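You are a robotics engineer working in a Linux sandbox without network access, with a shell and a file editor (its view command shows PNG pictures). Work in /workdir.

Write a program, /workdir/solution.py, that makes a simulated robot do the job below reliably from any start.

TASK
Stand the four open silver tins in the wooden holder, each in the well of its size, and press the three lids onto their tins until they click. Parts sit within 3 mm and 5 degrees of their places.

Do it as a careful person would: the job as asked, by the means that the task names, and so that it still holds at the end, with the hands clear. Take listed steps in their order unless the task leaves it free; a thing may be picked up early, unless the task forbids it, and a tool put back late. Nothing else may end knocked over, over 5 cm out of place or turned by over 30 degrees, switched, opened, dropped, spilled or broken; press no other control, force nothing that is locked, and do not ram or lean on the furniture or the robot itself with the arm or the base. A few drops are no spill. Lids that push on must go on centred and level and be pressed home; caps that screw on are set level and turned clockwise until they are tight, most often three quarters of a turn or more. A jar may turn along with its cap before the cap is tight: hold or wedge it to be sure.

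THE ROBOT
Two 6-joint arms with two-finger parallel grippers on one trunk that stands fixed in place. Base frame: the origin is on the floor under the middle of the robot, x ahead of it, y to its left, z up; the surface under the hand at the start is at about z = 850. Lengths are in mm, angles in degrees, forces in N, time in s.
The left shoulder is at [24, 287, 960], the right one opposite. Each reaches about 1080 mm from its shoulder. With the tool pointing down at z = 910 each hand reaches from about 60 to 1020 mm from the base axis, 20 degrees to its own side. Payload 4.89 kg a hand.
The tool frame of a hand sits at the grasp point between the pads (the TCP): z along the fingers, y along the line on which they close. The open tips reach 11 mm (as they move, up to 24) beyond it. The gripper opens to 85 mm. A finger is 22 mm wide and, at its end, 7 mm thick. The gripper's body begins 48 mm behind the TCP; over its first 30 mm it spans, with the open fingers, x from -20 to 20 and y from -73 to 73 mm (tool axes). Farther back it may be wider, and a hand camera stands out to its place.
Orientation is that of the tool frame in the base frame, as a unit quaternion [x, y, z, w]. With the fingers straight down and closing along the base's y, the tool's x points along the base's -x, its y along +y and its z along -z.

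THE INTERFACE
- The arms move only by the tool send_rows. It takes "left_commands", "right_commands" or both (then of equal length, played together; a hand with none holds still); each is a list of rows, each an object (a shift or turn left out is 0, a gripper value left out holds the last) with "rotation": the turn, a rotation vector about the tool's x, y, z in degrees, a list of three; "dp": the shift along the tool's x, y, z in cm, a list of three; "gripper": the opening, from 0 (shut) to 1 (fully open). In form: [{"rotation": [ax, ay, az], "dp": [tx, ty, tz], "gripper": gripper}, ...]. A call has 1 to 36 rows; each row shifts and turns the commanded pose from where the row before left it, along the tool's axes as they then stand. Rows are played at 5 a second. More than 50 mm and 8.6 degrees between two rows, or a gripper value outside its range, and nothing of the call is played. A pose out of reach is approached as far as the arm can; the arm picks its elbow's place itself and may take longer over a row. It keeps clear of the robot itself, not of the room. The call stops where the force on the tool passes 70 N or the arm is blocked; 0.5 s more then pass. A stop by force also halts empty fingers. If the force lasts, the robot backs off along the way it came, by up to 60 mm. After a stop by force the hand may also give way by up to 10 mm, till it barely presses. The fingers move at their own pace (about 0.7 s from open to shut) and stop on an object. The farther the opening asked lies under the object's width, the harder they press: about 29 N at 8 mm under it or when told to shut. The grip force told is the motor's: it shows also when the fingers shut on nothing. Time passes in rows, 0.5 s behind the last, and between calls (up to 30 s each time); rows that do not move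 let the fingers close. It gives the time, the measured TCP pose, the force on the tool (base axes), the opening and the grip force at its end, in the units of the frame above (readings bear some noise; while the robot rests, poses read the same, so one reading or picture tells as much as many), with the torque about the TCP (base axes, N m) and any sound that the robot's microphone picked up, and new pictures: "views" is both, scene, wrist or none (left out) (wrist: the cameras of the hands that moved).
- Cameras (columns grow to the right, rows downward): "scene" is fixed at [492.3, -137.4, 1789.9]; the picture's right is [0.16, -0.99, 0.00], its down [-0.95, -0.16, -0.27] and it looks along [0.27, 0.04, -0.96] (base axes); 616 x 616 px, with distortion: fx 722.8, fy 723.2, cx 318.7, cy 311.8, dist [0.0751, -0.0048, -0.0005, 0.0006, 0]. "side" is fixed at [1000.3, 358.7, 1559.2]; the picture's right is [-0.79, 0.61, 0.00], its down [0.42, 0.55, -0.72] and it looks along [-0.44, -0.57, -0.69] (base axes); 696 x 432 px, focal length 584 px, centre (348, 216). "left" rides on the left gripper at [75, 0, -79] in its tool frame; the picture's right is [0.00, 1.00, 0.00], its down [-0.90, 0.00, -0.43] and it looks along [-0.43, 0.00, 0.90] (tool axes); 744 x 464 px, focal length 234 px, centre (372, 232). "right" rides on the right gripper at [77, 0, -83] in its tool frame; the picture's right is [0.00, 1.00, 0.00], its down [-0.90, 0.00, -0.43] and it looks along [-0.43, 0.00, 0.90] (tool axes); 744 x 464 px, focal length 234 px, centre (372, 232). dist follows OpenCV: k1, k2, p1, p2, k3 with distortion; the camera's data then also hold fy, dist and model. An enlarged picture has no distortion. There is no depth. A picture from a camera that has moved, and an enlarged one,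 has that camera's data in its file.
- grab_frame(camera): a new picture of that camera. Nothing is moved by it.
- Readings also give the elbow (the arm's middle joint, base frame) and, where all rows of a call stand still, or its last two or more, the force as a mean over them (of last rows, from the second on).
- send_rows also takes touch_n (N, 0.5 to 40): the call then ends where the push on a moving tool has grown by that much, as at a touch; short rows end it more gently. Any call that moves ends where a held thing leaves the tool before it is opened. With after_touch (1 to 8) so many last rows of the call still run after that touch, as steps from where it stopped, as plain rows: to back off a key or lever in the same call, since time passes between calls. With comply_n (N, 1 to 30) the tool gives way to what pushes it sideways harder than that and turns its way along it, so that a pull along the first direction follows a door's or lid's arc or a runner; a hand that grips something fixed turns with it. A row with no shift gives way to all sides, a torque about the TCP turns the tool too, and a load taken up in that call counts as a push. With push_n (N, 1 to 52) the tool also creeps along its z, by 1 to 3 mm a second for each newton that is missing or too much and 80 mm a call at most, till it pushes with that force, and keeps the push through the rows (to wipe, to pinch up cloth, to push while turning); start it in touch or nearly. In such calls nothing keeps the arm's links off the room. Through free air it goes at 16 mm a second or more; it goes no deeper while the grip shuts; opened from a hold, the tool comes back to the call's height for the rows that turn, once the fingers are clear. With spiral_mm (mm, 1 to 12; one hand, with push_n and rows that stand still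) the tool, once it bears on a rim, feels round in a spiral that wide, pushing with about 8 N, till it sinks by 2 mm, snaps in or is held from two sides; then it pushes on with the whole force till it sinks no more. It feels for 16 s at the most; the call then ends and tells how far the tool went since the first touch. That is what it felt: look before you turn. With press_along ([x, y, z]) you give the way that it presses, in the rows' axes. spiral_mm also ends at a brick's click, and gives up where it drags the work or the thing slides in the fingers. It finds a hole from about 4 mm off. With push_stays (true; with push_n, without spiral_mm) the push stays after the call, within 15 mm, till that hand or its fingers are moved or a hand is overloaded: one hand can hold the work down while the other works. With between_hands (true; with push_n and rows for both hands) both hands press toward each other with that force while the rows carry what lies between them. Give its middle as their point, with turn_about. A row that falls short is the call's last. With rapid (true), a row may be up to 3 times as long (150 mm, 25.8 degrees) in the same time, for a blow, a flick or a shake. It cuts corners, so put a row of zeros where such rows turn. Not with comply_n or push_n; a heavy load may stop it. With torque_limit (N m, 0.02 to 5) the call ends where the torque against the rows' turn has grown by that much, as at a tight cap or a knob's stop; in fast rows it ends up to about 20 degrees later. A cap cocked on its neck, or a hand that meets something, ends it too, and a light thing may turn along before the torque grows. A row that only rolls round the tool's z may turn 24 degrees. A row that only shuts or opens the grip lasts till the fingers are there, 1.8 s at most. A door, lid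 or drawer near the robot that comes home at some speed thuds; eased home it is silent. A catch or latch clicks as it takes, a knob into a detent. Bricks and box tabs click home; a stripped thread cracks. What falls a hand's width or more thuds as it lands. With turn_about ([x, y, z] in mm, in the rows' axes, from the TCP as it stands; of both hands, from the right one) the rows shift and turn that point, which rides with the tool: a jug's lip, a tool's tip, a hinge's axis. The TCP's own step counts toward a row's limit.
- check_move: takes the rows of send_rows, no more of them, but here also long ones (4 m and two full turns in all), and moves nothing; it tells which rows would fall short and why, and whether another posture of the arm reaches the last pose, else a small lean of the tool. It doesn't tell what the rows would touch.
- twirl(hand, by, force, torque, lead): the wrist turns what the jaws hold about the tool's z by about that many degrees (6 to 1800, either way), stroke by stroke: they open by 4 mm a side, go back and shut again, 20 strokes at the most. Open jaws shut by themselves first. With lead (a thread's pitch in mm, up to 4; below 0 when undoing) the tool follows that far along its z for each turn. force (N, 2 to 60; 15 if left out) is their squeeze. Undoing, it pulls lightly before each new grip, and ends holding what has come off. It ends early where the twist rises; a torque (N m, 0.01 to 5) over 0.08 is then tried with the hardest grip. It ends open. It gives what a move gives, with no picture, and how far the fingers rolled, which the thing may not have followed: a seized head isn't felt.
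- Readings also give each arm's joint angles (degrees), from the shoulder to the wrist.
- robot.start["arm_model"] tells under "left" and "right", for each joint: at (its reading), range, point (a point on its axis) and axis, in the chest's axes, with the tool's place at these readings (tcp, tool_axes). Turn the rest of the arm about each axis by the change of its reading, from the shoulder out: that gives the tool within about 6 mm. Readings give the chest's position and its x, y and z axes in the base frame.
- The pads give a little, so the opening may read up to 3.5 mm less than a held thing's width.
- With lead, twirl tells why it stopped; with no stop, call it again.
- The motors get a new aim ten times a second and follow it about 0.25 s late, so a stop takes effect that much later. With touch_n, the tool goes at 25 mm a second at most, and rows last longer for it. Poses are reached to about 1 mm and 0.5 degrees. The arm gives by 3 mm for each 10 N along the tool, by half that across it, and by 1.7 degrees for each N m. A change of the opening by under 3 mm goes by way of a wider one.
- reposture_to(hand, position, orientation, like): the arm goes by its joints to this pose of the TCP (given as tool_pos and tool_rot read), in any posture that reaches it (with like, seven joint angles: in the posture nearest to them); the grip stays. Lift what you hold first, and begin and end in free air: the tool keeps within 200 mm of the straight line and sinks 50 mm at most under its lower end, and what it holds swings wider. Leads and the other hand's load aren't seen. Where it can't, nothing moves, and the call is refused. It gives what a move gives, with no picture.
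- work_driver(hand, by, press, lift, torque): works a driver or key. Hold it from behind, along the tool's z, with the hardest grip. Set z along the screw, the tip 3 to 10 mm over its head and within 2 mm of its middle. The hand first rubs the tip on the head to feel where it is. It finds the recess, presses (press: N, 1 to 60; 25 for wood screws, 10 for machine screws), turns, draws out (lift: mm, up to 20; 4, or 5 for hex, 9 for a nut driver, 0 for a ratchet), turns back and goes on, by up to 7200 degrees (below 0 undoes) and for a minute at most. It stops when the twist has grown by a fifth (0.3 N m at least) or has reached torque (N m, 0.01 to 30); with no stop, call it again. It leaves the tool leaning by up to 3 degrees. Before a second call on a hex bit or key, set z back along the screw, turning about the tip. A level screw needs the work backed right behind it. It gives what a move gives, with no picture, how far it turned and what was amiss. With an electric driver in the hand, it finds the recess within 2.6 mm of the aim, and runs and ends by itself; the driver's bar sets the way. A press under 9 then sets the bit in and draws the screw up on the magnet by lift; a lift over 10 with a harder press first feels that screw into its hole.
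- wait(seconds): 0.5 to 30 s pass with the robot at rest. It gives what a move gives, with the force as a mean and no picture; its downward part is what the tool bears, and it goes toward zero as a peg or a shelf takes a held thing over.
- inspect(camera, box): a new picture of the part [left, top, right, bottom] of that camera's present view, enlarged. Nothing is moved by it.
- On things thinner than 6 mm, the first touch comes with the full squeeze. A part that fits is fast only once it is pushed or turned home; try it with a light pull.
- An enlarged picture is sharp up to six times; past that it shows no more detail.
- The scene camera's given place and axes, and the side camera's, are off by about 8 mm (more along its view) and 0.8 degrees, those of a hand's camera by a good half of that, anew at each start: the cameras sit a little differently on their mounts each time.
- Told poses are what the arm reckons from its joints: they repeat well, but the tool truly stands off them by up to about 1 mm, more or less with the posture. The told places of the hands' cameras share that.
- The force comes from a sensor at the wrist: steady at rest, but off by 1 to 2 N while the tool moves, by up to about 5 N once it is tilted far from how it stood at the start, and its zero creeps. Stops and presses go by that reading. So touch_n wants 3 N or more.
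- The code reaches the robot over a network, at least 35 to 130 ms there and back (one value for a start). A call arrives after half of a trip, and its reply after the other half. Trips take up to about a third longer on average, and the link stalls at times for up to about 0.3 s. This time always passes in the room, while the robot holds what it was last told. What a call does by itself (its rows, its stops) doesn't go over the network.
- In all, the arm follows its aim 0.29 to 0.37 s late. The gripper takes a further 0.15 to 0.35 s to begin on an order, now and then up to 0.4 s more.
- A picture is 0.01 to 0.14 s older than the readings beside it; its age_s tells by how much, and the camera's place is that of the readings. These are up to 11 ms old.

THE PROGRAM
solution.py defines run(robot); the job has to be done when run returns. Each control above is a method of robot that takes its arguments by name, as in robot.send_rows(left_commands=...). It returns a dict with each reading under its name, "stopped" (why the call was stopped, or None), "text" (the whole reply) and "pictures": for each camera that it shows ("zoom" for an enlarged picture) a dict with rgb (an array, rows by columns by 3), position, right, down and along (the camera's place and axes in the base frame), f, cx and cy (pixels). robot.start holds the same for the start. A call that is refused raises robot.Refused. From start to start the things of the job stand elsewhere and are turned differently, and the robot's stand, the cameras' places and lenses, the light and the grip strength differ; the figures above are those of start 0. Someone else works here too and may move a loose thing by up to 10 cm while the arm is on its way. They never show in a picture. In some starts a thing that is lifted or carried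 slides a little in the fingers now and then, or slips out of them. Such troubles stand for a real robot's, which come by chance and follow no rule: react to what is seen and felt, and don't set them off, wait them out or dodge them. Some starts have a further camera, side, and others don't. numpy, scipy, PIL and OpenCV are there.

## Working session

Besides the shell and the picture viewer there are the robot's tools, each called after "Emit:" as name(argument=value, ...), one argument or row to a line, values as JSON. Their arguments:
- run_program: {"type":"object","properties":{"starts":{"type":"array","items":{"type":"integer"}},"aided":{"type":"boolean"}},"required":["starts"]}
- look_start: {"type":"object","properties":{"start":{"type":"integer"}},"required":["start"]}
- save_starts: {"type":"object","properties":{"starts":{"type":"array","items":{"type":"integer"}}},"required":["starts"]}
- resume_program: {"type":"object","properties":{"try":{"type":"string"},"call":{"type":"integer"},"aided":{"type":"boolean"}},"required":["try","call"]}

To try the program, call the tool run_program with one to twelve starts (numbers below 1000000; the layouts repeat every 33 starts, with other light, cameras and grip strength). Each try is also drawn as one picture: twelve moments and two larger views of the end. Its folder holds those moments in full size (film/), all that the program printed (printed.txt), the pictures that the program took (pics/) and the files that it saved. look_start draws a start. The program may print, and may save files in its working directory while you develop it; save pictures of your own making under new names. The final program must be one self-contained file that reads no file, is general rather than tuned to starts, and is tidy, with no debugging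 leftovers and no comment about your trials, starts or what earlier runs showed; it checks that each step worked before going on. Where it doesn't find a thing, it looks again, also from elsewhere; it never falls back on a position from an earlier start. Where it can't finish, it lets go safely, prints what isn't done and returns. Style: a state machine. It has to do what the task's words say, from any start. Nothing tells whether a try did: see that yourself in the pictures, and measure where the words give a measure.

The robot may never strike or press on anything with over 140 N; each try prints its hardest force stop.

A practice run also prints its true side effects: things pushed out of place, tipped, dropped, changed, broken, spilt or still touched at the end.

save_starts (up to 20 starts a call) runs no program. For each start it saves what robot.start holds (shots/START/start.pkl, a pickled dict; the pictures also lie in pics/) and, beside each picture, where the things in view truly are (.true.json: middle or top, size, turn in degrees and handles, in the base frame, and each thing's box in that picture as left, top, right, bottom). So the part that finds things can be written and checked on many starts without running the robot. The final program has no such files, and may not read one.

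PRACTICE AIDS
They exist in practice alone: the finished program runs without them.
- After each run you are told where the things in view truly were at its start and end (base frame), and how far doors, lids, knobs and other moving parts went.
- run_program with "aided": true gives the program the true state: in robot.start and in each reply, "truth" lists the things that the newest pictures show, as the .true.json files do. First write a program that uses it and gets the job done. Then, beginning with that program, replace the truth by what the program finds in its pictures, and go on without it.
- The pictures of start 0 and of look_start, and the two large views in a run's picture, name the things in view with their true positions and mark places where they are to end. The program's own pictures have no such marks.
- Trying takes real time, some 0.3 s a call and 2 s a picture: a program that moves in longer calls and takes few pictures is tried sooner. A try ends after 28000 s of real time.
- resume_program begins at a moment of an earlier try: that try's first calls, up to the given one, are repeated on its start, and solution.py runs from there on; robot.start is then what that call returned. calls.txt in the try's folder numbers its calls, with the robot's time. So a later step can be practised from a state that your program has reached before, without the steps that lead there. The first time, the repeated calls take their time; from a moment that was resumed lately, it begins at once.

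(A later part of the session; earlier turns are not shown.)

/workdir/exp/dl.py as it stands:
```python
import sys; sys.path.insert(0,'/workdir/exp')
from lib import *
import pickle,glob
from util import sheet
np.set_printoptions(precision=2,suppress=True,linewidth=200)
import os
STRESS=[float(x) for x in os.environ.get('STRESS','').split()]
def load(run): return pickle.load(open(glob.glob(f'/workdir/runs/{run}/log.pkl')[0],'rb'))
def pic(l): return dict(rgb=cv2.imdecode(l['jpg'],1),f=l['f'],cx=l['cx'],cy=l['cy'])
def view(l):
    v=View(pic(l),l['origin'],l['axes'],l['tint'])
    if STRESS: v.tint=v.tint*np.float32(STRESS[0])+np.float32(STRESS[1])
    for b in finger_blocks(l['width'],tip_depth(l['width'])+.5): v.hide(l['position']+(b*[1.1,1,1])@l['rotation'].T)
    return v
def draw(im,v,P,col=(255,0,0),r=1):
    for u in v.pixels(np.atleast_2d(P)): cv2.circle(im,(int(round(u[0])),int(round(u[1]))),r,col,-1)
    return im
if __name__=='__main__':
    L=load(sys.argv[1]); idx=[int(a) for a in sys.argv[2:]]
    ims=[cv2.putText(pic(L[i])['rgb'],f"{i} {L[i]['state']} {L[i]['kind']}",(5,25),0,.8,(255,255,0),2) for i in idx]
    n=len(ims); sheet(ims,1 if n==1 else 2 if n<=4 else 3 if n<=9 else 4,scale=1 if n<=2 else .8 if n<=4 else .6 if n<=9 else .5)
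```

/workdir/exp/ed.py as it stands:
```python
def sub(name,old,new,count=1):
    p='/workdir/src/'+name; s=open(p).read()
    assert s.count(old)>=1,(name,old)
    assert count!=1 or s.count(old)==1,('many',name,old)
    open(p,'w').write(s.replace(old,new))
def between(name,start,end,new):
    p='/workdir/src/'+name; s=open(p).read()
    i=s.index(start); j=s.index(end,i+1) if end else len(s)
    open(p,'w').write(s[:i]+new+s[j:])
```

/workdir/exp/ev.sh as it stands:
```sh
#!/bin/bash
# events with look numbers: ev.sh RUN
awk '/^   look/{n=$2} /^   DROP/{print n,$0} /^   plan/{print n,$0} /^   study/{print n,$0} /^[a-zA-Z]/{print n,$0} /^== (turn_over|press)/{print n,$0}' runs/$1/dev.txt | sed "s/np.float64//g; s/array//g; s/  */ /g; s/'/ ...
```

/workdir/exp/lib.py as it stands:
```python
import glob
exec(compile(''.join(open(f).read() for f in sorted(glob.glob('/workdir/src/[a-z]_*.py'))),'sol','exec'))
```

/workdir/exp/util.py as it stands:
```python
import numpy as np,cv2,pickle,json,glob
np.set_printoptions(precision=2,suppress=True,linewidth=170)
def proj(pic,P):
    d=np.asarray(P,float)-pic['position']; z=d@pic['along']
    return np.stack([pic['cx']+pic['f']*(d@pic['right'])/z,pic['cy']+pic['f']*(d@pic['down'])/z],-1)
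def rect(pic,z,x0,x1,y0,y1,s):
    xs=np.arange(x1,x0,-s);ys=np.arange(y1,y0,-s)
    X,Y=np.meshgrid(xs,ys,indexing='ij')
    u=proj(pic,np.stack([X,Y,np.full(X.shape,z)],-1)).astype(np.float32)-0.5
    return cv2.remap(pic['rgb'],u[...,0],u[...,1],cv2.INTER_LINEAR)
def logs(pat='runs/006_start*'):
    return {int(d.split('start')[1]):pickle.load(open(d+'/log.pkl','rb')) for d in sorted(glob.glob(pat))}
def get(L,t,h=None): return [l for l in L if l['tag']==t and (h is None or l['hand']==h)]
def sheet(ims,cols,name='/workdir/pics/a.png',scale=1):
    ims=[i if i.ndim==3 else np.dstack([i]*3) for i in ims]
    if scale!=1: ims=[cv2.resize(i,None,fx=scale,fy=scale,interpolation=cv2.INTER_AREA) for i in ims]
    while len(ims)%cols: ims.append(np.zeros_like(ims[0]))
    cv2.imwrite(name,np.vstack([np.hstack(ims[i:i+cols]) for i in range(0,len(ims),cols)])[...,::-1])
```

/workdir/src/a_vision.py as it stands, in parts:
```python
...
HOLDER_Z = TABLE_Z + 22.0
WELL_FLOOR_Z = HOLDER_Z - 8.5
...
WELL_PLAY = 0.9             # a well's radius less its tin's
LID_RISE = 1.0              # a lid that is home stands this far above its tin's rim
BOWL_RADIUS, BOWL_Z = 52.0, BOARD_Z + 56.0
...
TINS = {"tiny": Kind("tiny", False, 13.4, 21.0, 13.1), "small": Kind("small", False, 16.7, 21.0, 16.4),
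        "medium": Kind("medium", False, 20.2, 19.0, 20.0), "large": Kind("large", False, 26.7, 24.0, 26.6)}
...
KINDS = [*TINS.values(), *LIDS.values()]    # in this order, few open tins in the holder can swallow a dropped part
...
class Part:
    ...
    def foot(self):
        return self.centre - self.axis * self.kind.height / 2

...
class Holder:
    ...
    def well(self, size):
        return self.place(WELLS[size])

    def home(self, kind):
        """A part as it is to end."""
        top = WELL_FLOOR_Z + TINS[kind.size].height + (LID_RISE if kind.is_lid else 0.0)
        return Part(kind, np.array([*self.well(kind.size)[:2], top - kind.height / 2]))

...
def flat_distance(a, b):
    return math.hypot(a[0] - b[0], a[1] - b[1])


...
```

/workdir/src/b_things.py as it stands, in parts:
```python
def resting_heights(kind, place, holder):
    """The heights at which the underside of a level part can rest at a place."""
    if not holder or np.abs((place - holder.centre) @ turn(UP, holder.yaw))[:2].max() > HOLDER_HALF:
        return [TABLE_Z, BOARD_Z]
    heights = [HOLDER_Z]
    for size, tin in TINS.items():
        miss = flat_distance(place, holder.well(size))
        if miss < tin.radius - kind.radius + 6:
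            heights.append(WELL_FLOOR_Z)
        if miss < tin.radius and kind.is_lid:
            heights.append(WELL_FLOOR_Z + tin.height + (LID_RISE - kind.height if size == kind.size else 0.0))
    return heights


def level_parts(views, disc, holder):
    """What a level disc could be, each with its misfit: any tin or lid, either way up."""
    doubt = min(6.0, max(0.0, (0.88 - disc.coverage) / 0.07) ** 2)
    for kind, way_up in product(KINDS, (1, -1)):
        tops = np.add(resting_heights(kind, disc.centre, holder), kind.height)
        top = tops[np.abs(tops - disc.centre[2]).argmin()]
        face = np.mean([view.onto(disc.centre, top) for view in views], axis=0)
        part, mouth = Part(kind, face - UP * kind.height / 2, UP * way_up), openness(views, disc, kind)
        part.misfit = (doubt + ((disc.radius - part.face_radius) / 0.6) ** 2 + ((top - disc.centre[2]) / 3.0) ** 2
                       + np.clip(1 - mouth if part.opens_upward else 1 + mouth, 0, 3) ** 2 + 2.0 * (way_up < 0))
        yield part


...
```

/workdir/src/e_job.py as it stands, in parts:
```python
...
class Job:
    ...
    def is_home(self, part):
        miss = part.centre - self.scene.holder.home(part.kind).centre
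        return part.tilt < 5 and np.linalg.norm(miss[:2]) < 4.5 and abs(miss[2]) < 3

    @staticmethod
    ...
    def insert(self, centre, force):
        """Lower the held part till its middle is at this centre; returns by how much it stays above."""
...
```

Emit:
run_program(
  starts=[3,20,22,23,24,29],
)

```text
start 3: the program ran to its end; ended at 635 s after 383 calls; force stops 0; side effects: none; picture: runs/024_start3/film.png
truly, at the start (base frame, mm): tiny silver tin middle [666.0, -46.0, 873.0], turned -152.0 degrees; small silver tin middle [801.0, -57.0, 873.0], turned -94.0 degrees; silver disc tin middle [731.0, -35.0, 871.0], turned -109.0 degrees; large silver tin middle [771.0, -165.0, 874.0], turned 119.0 degrees; tiny silver lid middle [640.0, 45.0, 855.0], turned -90.0 degrees; small silver lid middle [627.0, 101.0, 855.0], turned -46.0 degrees; large silver lid middle [632.0, 204.0, 855.0], turned -97.0 degrees; kitchen scale tare button middle [664.0, 345.0, 869.0], slid to -0.0 (shut 0.0, open 2.0); pick-up magnet middle [640.0, 270.0, 872.0], turned -90.0 degrees; kitchen scale middle [750.0, 400.0, 859.0], turned -90.0 degrees; glass bowl middle [666.0, -267.0, 890.0], turned -94.0 degrees; cell tester test button middle [690.0, 544.0, 876.0], slid to -0.0 (shut 0.0, open 5.0); small binder clip lever middle [669.0, -277.0, 879.0], turned to -0.0 degrees (shut 0.0, open 160.0); small binder clip jaw middle [665.0, -272.0, 874.0], turned to -0.0 degrees (shut 0.0, open 38.0); small binder clip lever middle [669.0, -277.0, 876.0], turned to -0.0 degrees (shut 0.0, open 160.0); small binder clip middle [665.0, -272.0, 872.0], turned -113.0 degrees
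truly, at the end (base frame, mm): tiny silver tin middle [740.0, 181.0, 874.0], turned -136.0 degrees; small silver tin middle [740.0, 108.0, 874.0], turned -112.0 degrees; silver disc tin middle [810.0, 182.0, 873.0], turned -96.0 degrees; large silver tin middle [812.0, 109.0, 876.0], turned 87.0 degrees; tiny silver lid middle [740.0, 181.0, 881.0], turned -109.0 degrees; small silver lid middle [740.0, 108.0, 881.0], turned -147.0 degrees; large silver lid middle [812.0, 109.0, 884.0], turned -100.0 degrees; kitchen scale tare button middle [664.0, 345.0, 869.0], slid to -0.0 (shut 0.0, open 2.0); pick-up magnet middle [640.0, 270.0, 872.0], turned -90.0 degrees; cell tester spring contact middle [636.0, 605.0, 869.0], slid to -0.0 (shut 0.0, open 1.0); glass bowl middle [666.0, -267.0, 890.0], turned -94.0 degrees; small binder clip lever middle [669.0, -277.0, 879.0], turned to -0.0 degrees (shut 0.0, open 160.0); small binder clip lever middle [669.0, -277.0, 876.0], turned to -0.0 degrees (shut 0.0, open 160.0); small binder clip jaw middle [665.0, -272.0, 874.0], turned to -0.0 degrees (shut 0.0, open 38.0); cell tester test button middle [690.0, 544.0, 876.0], slid to -0.0 (shut 0.0, open 5.0); small binder clip middle [665.0, -272.0, 872.0], turned -113.0 degrees
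truly, parts that move: kitchen scale tare button slides from 0 (shut) to 2 (open) mm: -0 at the start, -0 to -0 on the way, -0 at the end; cell tester test button slides from 0 (shut) to 5 (open) mm: -0 at the start, -0 to -0 on the way, -0 at the end; small binder clip lever turns from 0 (shut) to 160 (open) degrees: -0 at the start, -0 to -0 on the way, -0 at the end; small binder clip jaw turns from 0 (shut) to 38 (open) degrees: -0 at the start, -0 to -0 on the way, -0 at the end; small binder clip lever turns from 0 (shut) to 160 (open) degrees: -0 at the start, -0 to -0 on the way, -0 at the end; small binder clip jaw turns from 0 (shut) to 38 (open) degrees: -0 at the start, -0 to -0 on the way, -0 at the end; small binder clip jaw turns from 0 (shut) to 38 (open) degrees: -0 at the start, -0 to -0 on the way, -0 at the end; cell tester spring contact slides from 0 (shut) to 1 (open) mm: -0 at the start, -0 to -0 on the way, -0 at the end
seat (tiny tin): test drop
seat (small tin): test drop
seat (medium tin): test drop
pick (large tin): the large tin isn't where it was expected
seat (large tin): test drop
cap (large lid): test drop
cap (small lid): test drop
cap (tiny lid): test drop
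All four tins stand in their wells, and the lids are on. t 635.4

start 20: the program ran to its end; ended at 978 s after 508 calls; force stops 0; side effects: none; picture: runs/024_start20/film.png
truly, at the start (base frame, mm): tiny silver tin middle [749.0, -204.0, 873.0], turned 163.0 degrees; small silver tin middle [908.0, -141.0, 873.0], turned -28.0 degrees; silver disc tin middle [826.0, -126.0, 871.0], turned -91.0 degrees; large silver tin middle [894.0, -220.0, 874.0], turned -143.0 degrees; tiny silver lid middle [732.0, -4.0, 855.0], turned -87.0 degrees; small silver lid middle [732.0, 62.0, 855.0], turned -162.0 degrees; large silver lid middle [755.0, 147.0, 855.0], turned -85.0 degrees; pick-up magnet middle [740.0, 220.0, 872.0], turned -90.0 degrees; kitchen scale tare button middle [764.0, 295.0, 869.0], slid to -0.0 (shut 0.0, open 2.0); glass bowl middle [784.0, -331.0, 890.0], turned -91.0 degrees; small binder clip jaw middle [783.0, -336.0, 874.0], turned to -0.0 degrees (shut 0.0, open 38.0); small binder clip lever middle [787.0, -341.0, 879.0], turned to -0.0 degrees (shut 0.0, open 160.0); small binder clip middle [782.0, -336.0, 872.0], turned -110.0 degrees; small binder clip lever middle [787.0, -341.0, 876.0], turned to -0.0 degrees (shut 0.0, open 160.0); small binder clip jaw middle [803.0, -345.0, 879.0], turned to -0.0 degrees (shut 0.0, open 38.0); small binder clip middle [803.0, -345.0, 877.0], turned 76.0 degrees
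truly, at the end (base frame, mm): tiny silver tin middle [840.0, 131.0, 874.0], turned 171.0 degrees; small silver tin middle [840.0, 59.0, 874.0], turned -6.0 degrees; silver disc tin middle [911.0, 132.0, 873.0], turned -67.0 degrees; large silver tin middle [912.0, 58.0, 876.0], turned -143.0 degrees; tiny silver lid middle [840.0, 131.0, 881.0], turned -78.0 degrees; small silver lid middle [840.0, 59.0, 881.0], turned -8.0 degrees; large silver lid middle [912.0, 58.0, 884.0], turned -109.0 degrees; glass bowl middle [784.0, -331.0, 890.0], turned -91.0 degrees; kitchen scale tare button middle [764.0, 295.0, 869.0], slid to -0.0 (shut 0.0, open 2.0); cell tester middle [769.0, 525.0, 862.0], turned -90.0 degrees; small binder clip lever middle [787.0, -341.0, 879.0], turned to -0.0 degrees (shut 0.0, open 160.0); small binder clip jaw middle [783.0, -336.0, 874.0], turned to -0.0 degrees (shut 0.0, open 38.0); small binder clip middle [782.0, -336.0, 872.0], turned -110.0 degrees; small binder clip lever middle [787.0, -341.0, 876.0], turned to -0.0 degrees (shut 0.0, open 160.0); pick-up magnet middle [740.0, 220.0, 872.0], turned -90.0 degrees
truly, parts that move: kitchen scale tare button slides from 0 (shut) to 2 (open) mm: -0 at the start, -0 to -0 on the way, -0 at the end; small binder clip jaw turns from 0 (shut) to 38 (open) degrees: -0 at the start, -0 to -0 on the way, -0 at the end; small binder clip lever turns from 0 (shut) to 160 (open) degrees: -0 at the start, -0 to -0 on the way, -0 at the end; small binder clip lever turns from 0 (shut) to 160 (open) degrees: -0 at the start, -0 to -0 on the way, -0 at the end; small binder clip jaw turns from 0 (shut) to 38 (open) degrees: -0 at the start, -0 to -0 on the way, -0 at the end; small binder clip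 jaw turns from 0 (shut) to 38 (open) degrees: -0 at the start, -0 to -0 on the way, -0 at the end; cell tester test button slides from 0 (shut) to 5 (open) mm: -0 at the start, -0 to -0 on the way, -0 at the end; small binder clip lever turns from 0 (shut) to 160 (open) degrees: -0 at the start, -0 to -0 on the way, -0 at the end
seat (tiny tin): test drop
seat (small tin): test drop
seat (medium tin): test drop
seat (large tin): test drop
cap (large lid): test drop
cap (small lid): test drop
cap (tiny lid): test drop
search (tiny lid): it can't be found
All four tins stand in their wells, and the lids are on. t 978.0

start 22: the program ran to its end; ended at 855 s after 455 calls; force stops 0; side effects: none; picture: runs/024_start22/film.png
truly, at the start (base frame, mm): tiny silver tin middle [757.0, -220.0, 873.0], turned 1.0 degrees; small silver tin middle [857.0, -163.0, 873.0], turned -92.0 degrees; silver disc tin middle [774.0, -174.0, 871.0], turned -92.0 degrees; large silver tin middle [819.0, -262.0, 874.0], turned -92.0 degrees; tiny silver lid middle [684.0, -51.0, 855.0], turned -78.0 degrees; small silver lid middle [670.0, 39.0, 855.0], turned 80.0 degrees; large silver lid middle [695.0, 105.0, 855.0], turned -90.0 degrees; glass bowl middle [729.0, -378.0, 890.0], turned -92.0 degrees; small binder clip jaw middle [728.0, -383.0, 874.0], turned to -0.0 degrees (shut 0.0, open 38.0); small binder clip middle [728.0, -383.0, 872.0], turned -111.0 degrees; small binder clip lever middle [732.0, -388.0, 879.0], turned to -0.0 degrees (shut 0.0, open 160.0); small binder clip lever middle [732.0, -388.0, 876.0], turned to -0.0 degrees (shut 0.0, open 160.0); small binder clip jaw middle [748.0, -392.0, 879.0], turned to -0.0 degrees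 (shut 0.0, open 38.0); pick-up magnet middle [690.0, 170.0, 872.0], turned -90.0 degrees; kitchen scale tare button middle [714.0, 245.0, 869.0], slid to -0.0 (shut 0.0, open 2.0); plywood base board middle [853.0, -243.0, 856.0], turned -87.0 degrees
truly, at the end (base frame, mm): tiny silver tin middle [790.0, 82.0, 874.0], turned -2.0 degrees; small silver tin middle [789.0, 10.0, 874.0], turned -81.0 degrees; silver disc tin middle [861.0, 82.0, 873.0], turned -62.0 degrees; large silver tin middle [862.0, 9.0, 876.0], turned -158.0 degrees; tiny silver lid middle [790.0, 82.0, 881.0], turned 119.0 degrees; small silver lid middle [789.0, 10.0, 881.0], turned 74.0 degrees; large silver lid middle [862.0, 9.0, 884.0], turned -92.0 degrees; cell tester spring contact middle [686.0, 505.0, 869.0], slid to -0.0 (shut 0.0, open 1.0); glass bowl middle [729.0, -378.0, 890.0], turned -92.0 degrees; small binder clip lever middle [732.0, -388.0, 879.0], turned to -0.0 degrees (shut 0.0, open 160.0); small binder clip jaw middle [728.0, -383.0, 874.0], turned to -0.0 degrees (shut 0.0, open 38.0); small binder clip middle [728.0, -383.0, 872.0], turned -111.0 degrees; small binder clip lever middle [732.0, -388.0, 876.0], turned to -0.0 degrees (shut 0.0, open 160.0); cell tester middle [719.0, 475.0, 862.0], turned -90.0 degrees; cell tester test button middle [740.0, 444.0, 876.0], slid to -0.0 (shut 0.0, open 5.0); small binder clip jaw middle [748.0, -392.0, 879.0], turned to -0.0 degrees (shut 0.0, open 38.0)
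truly, parts that move: small binder clip jaw turns from 0 (shut) to 38 (open) degrees: -0 at the start, -0 to -0 on the way, -0 at the end; small binder clip lever turns from 0 (shut) to 160 (open) degrees: -0 at the start, -0 to -0 on the way, -0 at the end; small binder clip lever turns from 0 (shut) to 160 (open) degrees: -0 at the start, -0 to -0 on the way, -0 at the end; small binder clip jaw turns from 0 (shut) to 38 (open) degrees: -0 at the start, -0 to -0 on the way, -0 at the end; kitchen scale tare button slides from 0 (shut) to 2 (open) mm: -0 at the start, -0 to -0 on the way, -0 at the end; cell tester spring contact slides from 0 (shut) to 1 (open) mm: -0 at the start, -0 to -0 on the way, -0 at the end; cell tester test button slides from 0 (shut) to 5 (open) mm: -0 at the start, -0 to -0 on the way, -0 at the end; small binder clip lever turns from 0 (shut) to 160 (open) degrees: -0 at the start, -0 to -0 on the way, -0 at the end
seat (tiny tin): test drop
seat (small tin): test drop
seat (medium tin): test drop
seat (large tin): test drop
cap (large lid): test drop
cap (small lid): test drop
cap (tiny lid): test drop
All four tins stand in their wells, and the lids are on. t 854.7

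start 23: the program ran to its end; ended at 984 s after 585 calls; force stops 0; side effects: none; picture: runs/024_start23/film.png
truly, at the start (base frame, mm): tiny silver tin middle [742.0, -218.0, 873.0], turned -120.0 degrees; small silver tin middle [870.0, -115.0, 873.0], turned -90.0 degrees; silver disc tin middle [756.0, -141.0, 871.0], turned 53.0 degrees; large silver tin middle [858.0, -256.0, 874.0], turned -11.0 degrees; tiny silver lid middle [690.0, -5.0, 855.0], turned -90.0 degrees; small silver lid middle [705.0, 58.0, 855.0], turned -129.0 degrees; large silver lid middle [681.0, 135.0, 855.0], turned -105.0 degrees; pick-up magnet middle [690.0, 220.0, 872.0], turned -90.0 degrees; glass bowl middle [749.0, -334.0, 890.0], turned -90.0 degrees; small binder clip lever middle [752.0, -344.0, 879.0], turned to -0.0 degrees (shut 0.0, open 160.0); kitchen scale tare button middle [714.0, 295.0, 869.0], slid to -0.0 (shut 0.0, open 2.0); small binder clip jaw middle [748.0, -339.0, 874.0], turned to -0.0 degrees (shut 0.0, open 38.0); small binder clip lever middle [752.0, -344.0, 876.0], turned to -0.0 degrees (shut 0.0, open 160.0); small binder clip middle [748.0, -339.0, 872.0], turned -109.0 degrees; small binder clip jaw middle [769.0, -348.0, 879.0], turned to -0.0 degrees (shut 0.0, open 38.0); small binder clip middle [769.0, -348.0, 877.0], turned 77.0 degrees
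truly, at the end (base frame, mm): tiny silver tin middle [789.0, 132.0, 874.0], turned 83.0 degrees; small silver tin middle [788.0, 60.0, 874.0], turned 70.0 degrees; silver disc tin middle [861.0, 131.0, 873.0], turned 74.0 degrees; large silver tin middle [860.0, 58.0, 876.0], turned 50.0 degrees; tiny silver lid middle [789.0, 132.0, 881.0], turned -5.0 degrees; small silver lid middle [788.0, 60.0, 881.0], turned 80.0 degrees; large silver lid middle [860.0, 58.0, 884.0], turned -61.0 degrees; cell tester test button middle [740.0, 494.0, 876.0], slid to -0.0 (shut 0.0, open 5.0); cell tester middle [719.0, 525.0, 862.0], turned -90.0 degrees; kitchen scale tare button middle [714.0, 295.0, 869.0], slid to -0.0 (shut 0.0, open 2.0); glass bowl middle [749.0, -334.0, 890.0], turned -90.0 degrees; small binder clip lever middle [752.0, -344.0, 879.0], turned to -0.0 degrees (shut 0.0, open 160.0); small binder clip jaw middle [748.0, -339.0, 874.0], turned to -0.0 degrees (shut 0.0, open 38.0); small binder clip middle [748.0, -339.0, 872.0], turned -109.0 degrees; small binder clip lever middle [752.0, -344.0, 876.0], turned to -0.0 degrees (shut 0.0, open 160.0); pick-up magnet middle [690.0, 220.0, 872.0], turned -90.0 degrees
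truly, parts that move: small binder clip lever turns from 0 (shut) to 160 (open) degrees: -0 at the start, -0 to -0 on the way, -0 at the end; kitchen scale tare button slides from 0 (shut) to 2 (open) mm: -0 at the start, -0 to -0 on the way, -0 at the end; small binder clip jaw turns from 0 (shut) to 38 (open) degrees: -0 at the start, -0 to -0 on the way, -0 at the end; small binder clip lever turns from 0 (shut) to 160 (open) degrees: -0 at the start, -0 to -0 on the way, -0 at the end; small binder clip jaw turns from 0 (shut) to 38 (open) degrees: -0 at the start, -0 to -0 on the way, -0 at the end; cell tester test button slides from 0 (shut) to 5 (open) mm: -0 at the start, -0 to -0 on the way, -0 at the end; small binder clip lever turns from 0 (shut) to 160 (open) degrees: -0 at the start, -0 to -0 on the way, -0 at the end; small binder clip jaw turns from 0 (shut) to 38 (open) degrees: -0 at the start, -0 to -0 on the way, -0 at the end
seat (tiny tin): test drop
seat (small tin): test drop
seat (medium tin): test drop
seat (large tin): test drop
cap (large lid): test drop
cap (small lid): test drop
cap (tiny lid): test drop
cap (tiny lid): the tiny tin isn't where it was expected
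cap (tiny lid): the tiny tin isn't where it was expected
cap (tiny lid): the tiny tin isn't where it was expected
All four tins stand in their wells, and the lids are on. t 984.1

start 24: the program ran to its end; ended at 1042 s after 583 calls; force stops 0; side effects: none; picture: runs/024_start24/film.png
truly, at the start (base frame, mm): tiny silver tin middle [719.0, -324.0, 873.0], turned 145.0 degrees; small silver tin middle [830.0, -223.0, 873.0], turned 54.0 degrees; silver disc tin middle [761.0, -200.0, 871.0], turned 160.0 degrees; large silver tin middle [805.0, -332.0, 874.0], turned -152.0 degrees; tiny silver lid middle [640.0, -105.0, 855.0], turned -90.0 degrees; small silver lid middle [641.0, -41.0, 855.0], turned -89.0 degrees; large silver lid middle [644.0, 35.0, 855.0], turned -93.0 degrees; pick-up magnet middle [640.0, 120.0, 872.0], turned -90.0 degrees; kitchen scale tare button middle [664.0, 195.0, 869.0], slid to -0.0 (shut 0.0, open 2.0); glass bowl middle [699.0, -434.0, 890.0], turned -90.0 degrees; small binder clip lever middle [702.0, -444.0, 879.0], turned to -0.0 degrees (shut 0.0, open 160.0); small binder clip jaw middle [698.0, -439.0, 874.0], turned to -0.0 degrees (shut 0.0, open 38.0); small binder clip lever middle [702.0, -444.0, 876.0], turned to -0.0 degrees (shut 0.0, open 160.0); small binder clip middle [698.0, -439.0, 872.0], turned -109.0 degrees; small binder clip jaw middle [719.0, -448.0, 879.0], turned to -0.0 degrees (shut 0.0, open 38.0); kitchen scale middle [750.0, 250.0, 859.0], turned -90.0 degrees
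truly, at the end (base frame, mm): tiny silver tin middle [740.0, 31.0, 874.0], turned 17.0 degrees; small silver tin middle [740.0, -42.0, 874.0], turned 131.0 degrees; silver disc tin middle [811.0, 30.0, 873.0], turned -170.0 degrees; large silver tin middle [812.0, -40.0, 876.0], turned -74.0 degrees; tiny silver lid middle [740.0, 31.0, 881.0], turned 123.0 degrees; small silver lid middle [740.0, -42.0, 881.0], turned 109.0 degrees; large silver lid middle [812.0, -40.0, 884.0], turned -37.0 degrees; cell tester spring contact middle [636.0, 455.0, 869.0], slid to -0.0 (shut 0.0, open 1.0); cell tester middle [669.0, 425.0, 862.0], turned -90.0 degrees; aa battery middle [637.0, 550.0, 857.0], turned -82.0 degrees; glass bowl middle [699.0, -434.0, 890.0], turned -90.0 degrees; cell tester test button middle [690.0, 394.0, 876.0], slid to -0.0 (shut 0.0, open 5.0); small binder clip jaw middle [698.0, -439.0, 874.0], turned to -0.0 degrees (shut 0.0, open 38.0); small binder clip lever middle [702.0, -444.0, 879.0], turned to -0.0 degrees (shut 0.0, open 160.0); small binder clip middle [698.0, -439.0, 872.0], turned -109.0 degrees; small binder clip lever middle [702.0, -444.0, 876.0], turned to -0.0 degrees (shut 0.0, open 160.0)
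truly, parts that move: kitchen scale tare button slides from 0 (shut) to 2 (open) mm: -0 at the start, -0 to -0 on the way, -0 at the end; small binder clip lever turns from 0 (shut) to 160 (open) degrees: -0 at the start, -0 to -0 on the way, -0 at the end; small binder clip jaw turns from 0 (shut) to 38 (open) degrees: -0 at the start, -0 to -0 on the way, -0 at the end; small binder clip lever turns from 0 (shut) to 160 (open) degrees: -0 at the start, -0 to -0 on the way, -0 at the end; small binder clip jaw turns from 0 (shut) to 38 (open) degrees: -0 at the start, -0 to -0 on the way, -0 at the end; small binder clip jaw turns from 0 (shut) to 38 (open) degrees: -0 at the start, -0 to -0 on the way, -0 at the end; cell tester spring contact slides from 0 (shut) to 1 (open) mm: -0 at the start, -0 to -0 on the way, -0 at the end; cell tester test button slides from 0 (shut) to 5 (open) mm: -0 at the start, -0 to -0 on the way, -0 at the end
seat (tiny tin): test drop
seat (small tin): test drop
seat (medium tin): test drop
seat (large tin): test drop
cap (large lid): test drop
cap (small lid): test drop
cap (tiny lid): test drop
pick (tiny lid): the tiny lid isn't where it was expected
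All four tins stand in their wells, and the lids are on. t 1042.3

start 29: the program ran to its end; ended at 805 s after 457 calls; force stops 0; side effects: none; picture: runs/024_start29/film.png
truly, at the start (base frame, mm): tiny silver tin middle [667.0, -213.0, 873.0], turned -79.0 degrees; small silver tin middle [792.0, -142.0, 873.0], turned -153.0 degrees; silver disc tin middle [728.0, -145.0, 871.0], turned -127.0 degrees; large silver tin middle [818.0, -310.0, 874.0], turned -14.0 degrees; tiny silver lid middle [646.0, -38.0, 855.0], turned 143.0 degrees; small silver lid middle [640.0, 20.0, 855.0], turned -90.0 degrees; large silver lid middle [631.0, 82.0, 855.0], turned -91.0 degrees; pick-up magnet middle [640.0, 170.0, 872.0], turned -90.0 degrees; glass bowl middle [699.0, -384.0, 890.0], turned -90.0 degrees; kitchen scale tare button middle [664.0, 245.0, 869.0], slid to -0.0 (shut 0.0, open 2.0); small binder clip lever middle [702.0, -394.0, 879.0], turned to -0.0 degrees (shut 0.0, open 160.0); small binder clip jaw middle [698.0, -389.0, 874.0], turned to -0.0 degrees (shut 0.0, open 38.0); small binder clip middle [698.0, -389.0, 872.0], turned -109.0 degrees; small binder clip jaw middle [719.0, -398.0, 879.0], turned to -0.0 degrees (shut 0.0, open 38.0); kitchen scale middle [750.0, 300.0, 859.0], turned -90.0 degrees; plywood base board middle [819.0, -245.0, 856.0], turned -85.0 degrees
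truly, at the end (base frame, mm): tiny silver tin middle [740.0, 80.0, 874.0], turned -131.0 degrees; small silver tin middle [740.0, 8.0, 874.0], turned -76.0 degrees; silver disc tin middle [810.0, 82.0, 873.0], turned -121.0 degrees; large silver tin middle [812.0, 10.0, 876.0], turned 28.0 degrees; tiny silver lid middle [740.0, 80.0, 881.0], turned 125.0 degrees; small silver lid middle [740.0, 8.0, 881.0], turned -48.0 degrees; large silver lid middle [812.0, 10.0, 884.0], turned -78.0 degrees; cell tester middle [669.0, 475.0, 862.0], turned -90.0 degrees; cell tester test button middle [690.0, 444.0, 876.0], slid to -0.0 (shut 0.0, open 5.0); glass bowl middle [699.0, -384.0, 890.0], turned -90.0 degrees; small binder clip lever middle [702.0, -394.0, 879.0], turned to -0.0 degrees (shut 0.0, open 160.0); small binder clip jaw middle [698.0, -389.0, 874.0], turned to -0.0 degrees (shut 0.0, open 38.0); small binder clip middle [698.0, -389.0, 872.0], turned -109.0 degrees; aa battery middle [637.0, 600.0, 857.0], turned -82.0 degrees; small binder clip jaw middle [719.0, -398.0, 879.0], turned to -0.0 degrees (shut 0.0, open 38.0); small binder clip middle [719.0, -398.0, 877.0], turned 77.0 degrees
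truly, parts that move: kitchen scale tare button slides from 0 (shut) to 2 (open) mm: -0 at the start, -0 to -0 on the way, -0 at the end; small binder clip lever turns from 0 (shut) to 160 (open) degrees: -0 at the start, -0 to -0 on the way, -0 at the end; small binder clip jaw turns from 0 (shut) to 38 (open) degrees: -0 at the start, -0 to -0 on the way, -0 at the end; small binder clip jaw turns from 0 (shut) to 38 (open) degrees: -0 at the start, -0 to -0 on the way, -0 at the end; cell tester test button slides from 0 (shut) to 5 (open) mm: -0 at the start, -0 to -0 on the way, -0 at the end; small binder clip jaw turns from 0 (shut) to 38 (open) degrees: -0 at the start, -0 to -0 on the way, -0 at the end; bend of the ribbon cable turns from -80 (shut) to 80 (open) degrees: 0 at the start, 0 to 0 on the way, 0 at the end; small binder clip lever turns from 0 (shut) to 160 (open) degrees: -0 at the start, -0 to -0 on the way, -0 at the end
seat (tiny tin): test drop
seat (small tin): test drop
pick (medium tin): the medium tin isn't where it was expected
seat (medium tin): test drop
seat (large tin): test drop
cap (large lid): test drop
cap (small lid): test drop
cap (tiny lid): test drop
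All four tins stand in their wells, and the lids are on. t 805.0
```

```bash
cd /workdir; cat > exp/upright.py <<'EOF'
from dl import *
import os
rows=[]
for r in [os.path.basename(p) for a in sys.argv[1:] for p in sorted(glob.glob('runs/'+a))]:
    L=load(r); row=[]
    for k in KINDS:
        ls=[l for l in L if l['state']=='verify' and l['kind']==str(k)]
        im=cv2.resize(pic(ls[-1])['rgb'][82:382,222:522],(110,110)) if ls else np.zeros((110,110,3),np.uint8)
        row.append(im)
    row=np.hstack(row); cv2.putText(row,r[9:],(2,16),0,.6,(255,255,0),2); rows.append(row)
sheet(rows,2,scale=1)
EOF
python3 exp/upright.py '024_*'; grep -B8 -m3 "tiny tin isn't" runs/024_start23/dev.txt | sed "s/np.float64//g; s/array//g; s/  */ /g" | cut -c1-170 | grep -v "^ call\|^ grip"; exp/ev.sh 024_start20 | awk '/DROP tiny lid/{p=1} p' | cut -c1-120
```

```text
 look 123 left [790.7 130.4 898.8]
== cap tiny lid t=761.6 n=446
 look 124 left [787.1 132.3 946.4]
 look 125 left [787.1 132.3 946.4]
 disc (([-0.2, 1.6, 0. ]), 'r 10.93/13.10 sh 0.42', ([787.6, 132.9, 884.5]))
cap (tiny lid): the tiny tin isn't where it was expected
--
 look 135 left [557.9 1.1 887.6]
== cap tiny lid t=817.8 n=484
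 look 136 left [786.9 132.3 946.3]
 look 137 left [786.9 132.3 946.3]
 disc (([-4. , 7.2, 0. ]), 'r 11.39/13.10 sh 0.61', ([783.6, 139.5, 884.5]))
cap (tiny lid): the tiny tin isn't where it was expected
--
 look 147 left [560.5 0.4 887.5]
== cap tiny lid t=873.5 n=522
 look 148 left [786.9 132.2 946.1]
 look 149 left [786.9 132.2 946.1]
 disc (([-3.2, 7.2, 0. ]), 'r 11.68/13.10 sh 0.68', ([784. , 139.4, 884.5]))
cap (tiny lid): the tiny tin isn't where it was expected
96 DROP tiny lid [837. 132.3 947.7]
116 study [842.3 124.9 860.4] None
132 search (tiny lid): it cant be found
145 study [834.9 126. 883.9] (tiny lid, [834.9, 125.7, 882.5], 53, -125, 0.25)
145 plan [834.9 125.7 882.5] tilt 53 brg -125 (right, [826. , 113.1, 900.6], 55, 21, [564.4, 2.5, 878.2], 30, -32, TO_TA
147 plan [560.5 -0.1 855. ] tilt 0 brg 0 (left, [560.5, -0.1, 875.9], -30, 0, [838.6, 132.1, 901.4], -10, 0, TO_GOAL, 6.
152 == press tiny lid t=957.2 n=499
154 All four tins stand in their wells, and the lids are on.
```

View /workdir/pics/a.png

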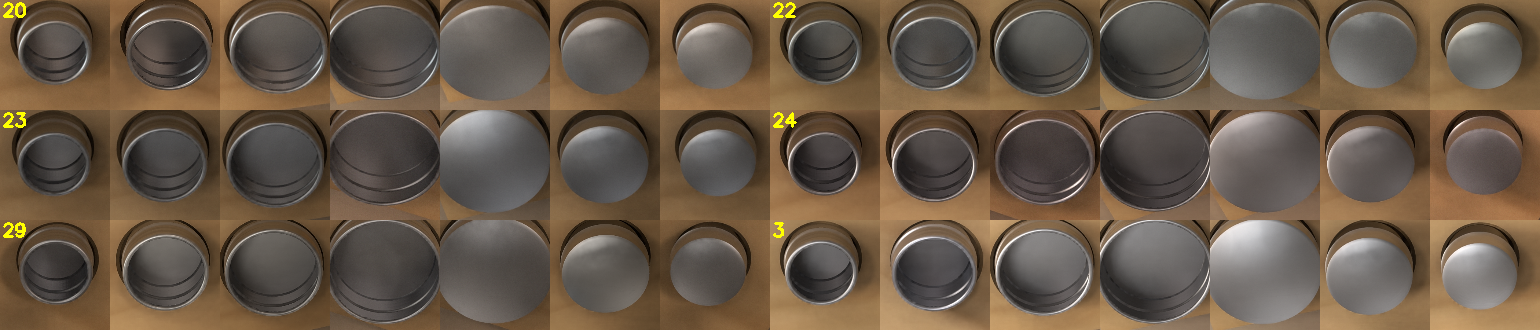

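```bash
cd /workdir; python3 exp/dl.py 024_start23 125 137 149 161; exp/ev.sh 024_start23 | awk '/DROP tiny lid/{p=1} p' | cut -c1-150; grep "   holder" runs/024_start23/dev.txt | tail -22 | sed "s/np.float64//g; s/array//g; s/  */ /g; s/holder//" | tr -d '\n'
```

```text
103 DROP tiny lid [788.9 131.8 957. ]
110 study [782.2 119.5 881.5] (tiny lid, [783.3, 119.4, 881. ], 36, -121, 0.06)
110 plan [783.3 119.4 881. ] tilt 36 brg -121 (right, [776.1, 107.7, 899.8], 59, 16, [560. , -0. , 878.3], 30, -20, TO_TABLE, 4.1)
112 plan [559.5 0.4 855. ] tilt 0 brg 0 (left, [559.5, 0.4, 875.9], -30, 0, [787.9, 131.6, 901.4], 0, 0, TO_GOAL, 6.1)
117 == press tiny lid t=732.9 n=427
121 plan [789.3 130.5 877. ] tilt 0 brg 0 (left, [788.6, 130.6, 898.4], -10, 2, [787.1, 131.6, 901.9], -20, 2, TO_GOAL, 11.2)
125 cap (tiny lid): the tiny tin isnt where it was expected
133 plan [557.3 0.5 867. ] tilt 0 brg 0 (left, [557.3, 0.5, 887.9], -30, 0, [787.5, 132.3, 901.4], -60, 0, TO_GOAL, 6.0)
137 cap (tiny lid): the tiny tin isnt where it was expected
145 plan [559.4 0.3 867. ] tilt 0 brg 0 (left, [559.4, 0.3, 887.9], -30, 0, [787.1, 132.3, 901.4], -60, 0, TO_GOAL, 6.0)
149 cap (tiny lid): the tiny tin isnt where it was expected
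157 plan [559.8 0.6 867. ] tilt 0 brg 0 (left, [559.8, 0.6, 887.9], -30, 0, [787.6, 131.8, 901.4], -30, 0, TO_GOAL, 6.2)
162 == press tiny lid t=964.6 n=576
164 All four tins stand in their wells, and the lids are on.
  (([824.7, 95.5, 872. ]), (-0.05))  (([823.4, 96. , 872. ]), (-0.17))  (([824.2, 95.7, 872. ]), (-0.39))  (([823.9, 94.9, 872. ]), (0.12))  (([824.4, 95.8, 872. ]), (-0.25))  None  None  (([824.5, 94.8, 872. ]), (-0.01))  (([823.1, 95.5, 872. ]), (-0.59))  (([823.7, 94.8, 872. ]), (-0.25))  (([824.8, 95.6, 872. ]), (-0.53))  None  (([823.8, 95.2, 872. ]), (-0.19))  (([823.7, 95.4, 872. ]), (-0.31))  (([823.4, 95.4, 872. ]), (-0.33))  (([823.6, 95.1, 872. ]), (-0.32))  (([824.9, 96.7, 872. ]), (-0.71))  (([823.2, 96. , 872. ]), (-0.53))  (([822.9, 96. , 872. ]), (-0.4))  (([824.9, 96.2, 872. ]), (-0.59))  (([823.4, 95.6, 872. ]), (-0.33))  (([822.1, 96.9, 872. ]), (-0.43))
```

View /workdir/pics/a.png

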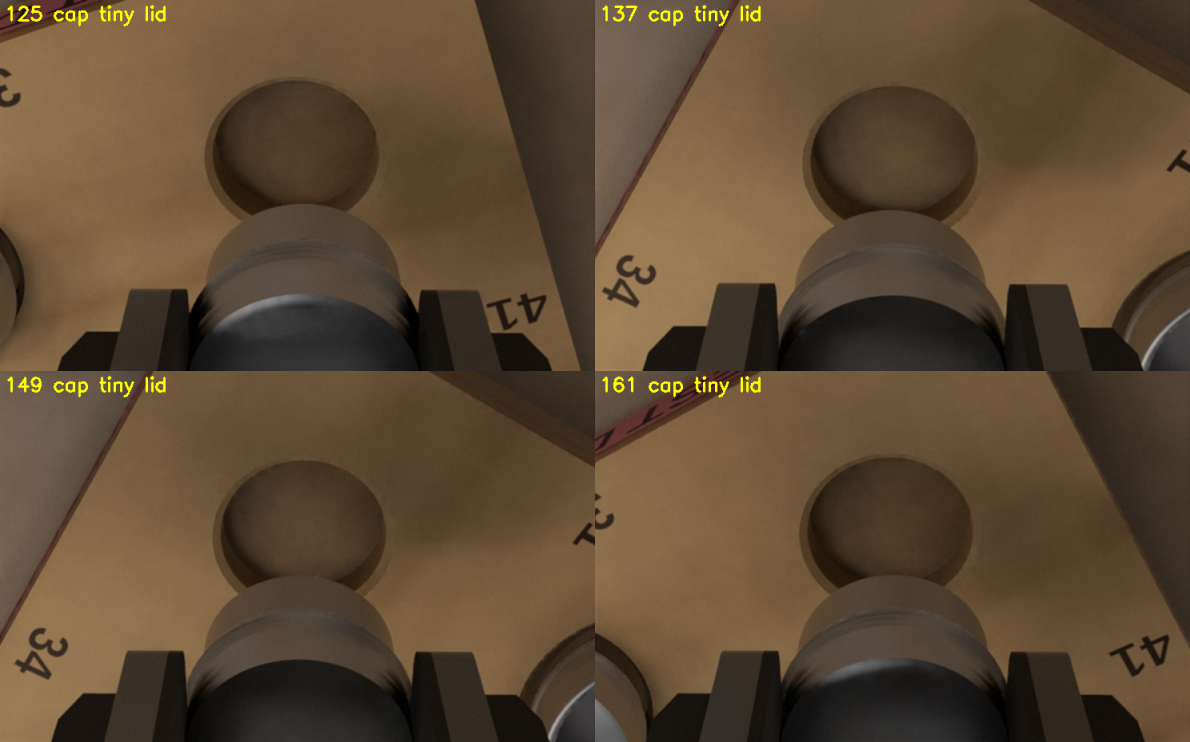

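```bash
cd /workdir; python3 - <<'EOF'
import sys,re; sys.path.insert(0,'exp')
from ed import *
between('b_things.py','''    heights = [HOLDER_Z]''','''def level_parts''','''    heights = [HOLDER_Z]
    for size, tin in TINS.items():
        miss = flat_distance(place, holder.well(size))
        if size == kind.size and miss < HOME_RANGE:
            return [holder.home(kind).foot[2]]
        if miss < tin.radius - kind.radius + 6:
            heights.append(WELL_FLOOR_Z)
        if miss < tin.radius and kind.is_lid:
            heights.append(WELL_FLOOR_Z + tin.height)
    return heights


''')
sub('a_vision.py','''LID_RISE = 1.0 ''','''HOME_RANGE = 7.0            # a part that is seen level this near to its well's middle can only be in or on it
LID_RISE = 1.0 ''')
sub('e_job.py','''        miss = part.centre - self.scene.holder.home(part.kind).centre
        return part.tilt < 5 and np.linalg.norm(miss[:2]) < 4.5 and abs(miss[2]) < 3
''','''        return part.tilt < 5 and np.linalg.norm(part.centre - self.scene.holder.home(part.kind).centre) < HOME_RANGE
''')
EOF
grep -n "^HOME\|^LID_RISE" src/a_vision.py; awk 'length>120' src/[a-z]_*.py; awk '/^   look/{n=$2} /^== /{s=$2} /^   fit/&&$NF<0.55{print n,s,$0} /^   study/{print n,$0}' runs/024_start20/dev.txt | sed "s/np.float64//g; s/array//g; s/  */ /g; s/'//g; s/fit fit_//" | awk '$1>=96' | grep "leaning\|study"; python3 exp/dl.py 024_start20 97 98 141 142 143 144;  exp/ev.sh 024_start24 | awk '/DROP tiny lid/{p=1} p' | cut -c1-130
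```

```text
31:HOME_RANGE = 7.0            # a part that is seen level this near to its well's middle can only be in or on it
32:LID_RISE = 1.0              # a lid that is home stands this far above its tin's rim
98 locate leaning tiny lid [838. 59.3 885.2] [834.8 63.2 896.5] 39 0.47
98 locate leaning tiny lid [909.8 132.2 880.6] [896.7 132.5 899.4] 137 0.41
98 locate leaning tiny lid [838.3 128.2 879.2] [838.5 123. 863. ] 26 0.33
107 locate leaning tiny lid [837.6 59.3 885.4] [834.3 63.2 896.4] 29 0.44
107 locate leaning tiny lid [910.1 132.1 879.4] [896.2 132.4 900.4] 151 0.45
107 locate leaning tiny lid [838. 127.6 879.6] [839.6 122.7 860.5] 24 0.34
109 locate leaning tiny lid [839. 57.1 886.3] [835.6 48.3 890.3] 8 0.52
111 locate leaning tiny lid [837.2 59.4 885.9] [833.2 62.7 893.2] 19 0.4
111 locate leaning tiny lid [909.3 132.1 881.1] [893.9 132.6 900.6] 145 0.37
111 locate leaning tiny lid [835.4 126.8 885.3] [834.8 125.7 882.7] 53 0.08
113 locate leaning tiny lid [837.7 60.1 886.6] [833.7 63.7 897.4] 51 0.47
113 locate leaning tiny lid [909.2 132.4 882. ] [897.7 132.3 895.6] 143 0.3
113 locate leaning tiny lid [837.5 128.2 882.2] [842.3 124.9 860.4] 15 0.26
116 study [842.3 124.9 860.4] None
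118 locate leaning tiny lid [837.8 59.5 886.7] [835.8 64.5 898.4] 50 0.43
118 locate leaning tiny lid [909.5 131.9 881.4] [898.3 132.9 899. ] 145 0.38
118 locate leaning tiny lid [838.8 128.6 876.7] [837.1 122.4 860.1] 32 0.42
130 locate leaning tiny lid [911.7 131.8 879.8] [902.6 119.4 894.2] 152 0.27
130 locate leaning tiny lid [835.6 124.8 884.4] [836.2 124.8 883.6] 56 0.11
132 locate leaning tiny lid [909.5 131.4 880.9] [901.1 140.1 896.4] 125 0.43
134 locate leaning tiny lid [909.4 131.9 881. ] [901. 138.8 896.3] 55 0.43
134 locate leaning tiny lid [837.4 132. 883.8] [845.3 119.9 867.8] 114 0.45
140 locate leaning tiny lid [837.1 60. 886.6] [833.8 63.6 897.8] 33 0.42
140 locate leaning tiny lid [908.9 132.4 881.5] [894.9 132.8 902.2] 143 0.46
140 locate leaning tiny lid [838.7 128.5 876.8] [839.8 123.6 858.7] 23 0.31
142 locate leaning tiny lid [838.7 59.2 885. ] [833.2 65.5 895.8] 24 0.54
142 locate leaning tiny lid [911. 131.9 879.8] [898.6 132.2 894.2] 138 0.29
142 locate leaning tiny lid [839.1 127.5 879. ] [834.9 126. 883.9] 54 0.24
145 study [834.9 126. 883.9] (tiny lid, ([834.9, 125.7, 882.5]), 53, -125, 0.25)
110 DROP tiny lid [705.6 -15.2 954.9]
114 plan [687.2 -35.6 855. ] tilt 180 brg -180 (right, [686.4, -35.6, 876.4], 0, 2, [559.4, -0.4, 876.4], 30, 2, TO_TABLE, 97.5)
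120 study [559.6 0.2 856.4] (tiny lid, [560.6, 0.3, 854.1], 178, 36, -0.07)
120 plan [560.6 0.3 854.1] tilt 178 brg 36 (left, [571.3, -5.9, 874.9], -30, -50, [570.7, -6.2, 875.8], -30, -50, TO_OTHER_HAND, 9
121 == turn_over tiny lid t=785.5 n=448
124 plan [558.7 -0.4 855. ] tilt 0 brg 0 (right, [558.7, -0.4, 875.9], 30, 0, [740.4, 32.3, 901.4], 60, 0, TO_GOAL, 5.8)
125 pick (tiny lid): the tiny lid isnt where it was expected
129 plan [590. -70.8 855. ] tilt 0 brg 0 (right, [590. , -70.8, 875.9], 20, 0, [740.4, 32.3, 901.4], 60, 0, TO_GOAL, 5.8)
134 == press tiny lid t=878.6 n=506
141 study [808.8 31.1 877.7] (medium tin, [809.8, 31.5, 877.3], 15, -21, -0.1)
141 plan [809.8 31.5 877.3] tilt 15 brg -21 (left, [807.3, 33.3, 898. ], -36, -8, [550.9, 0.1, 878.8], -30, 6, TO_TABLE, 4.4)
143 plan [557.6 -3.3 859.5] tilt 0 brg 0 (right, [557.6, -3.3, 883.1], 30, 0, [811.9, 31.6, 896.6], 50, 0, TO_GOAL, 0.4)
153 == press small lid t=1023.2 n=574
155 All four tins stand in their wells, and the lids are on.
```

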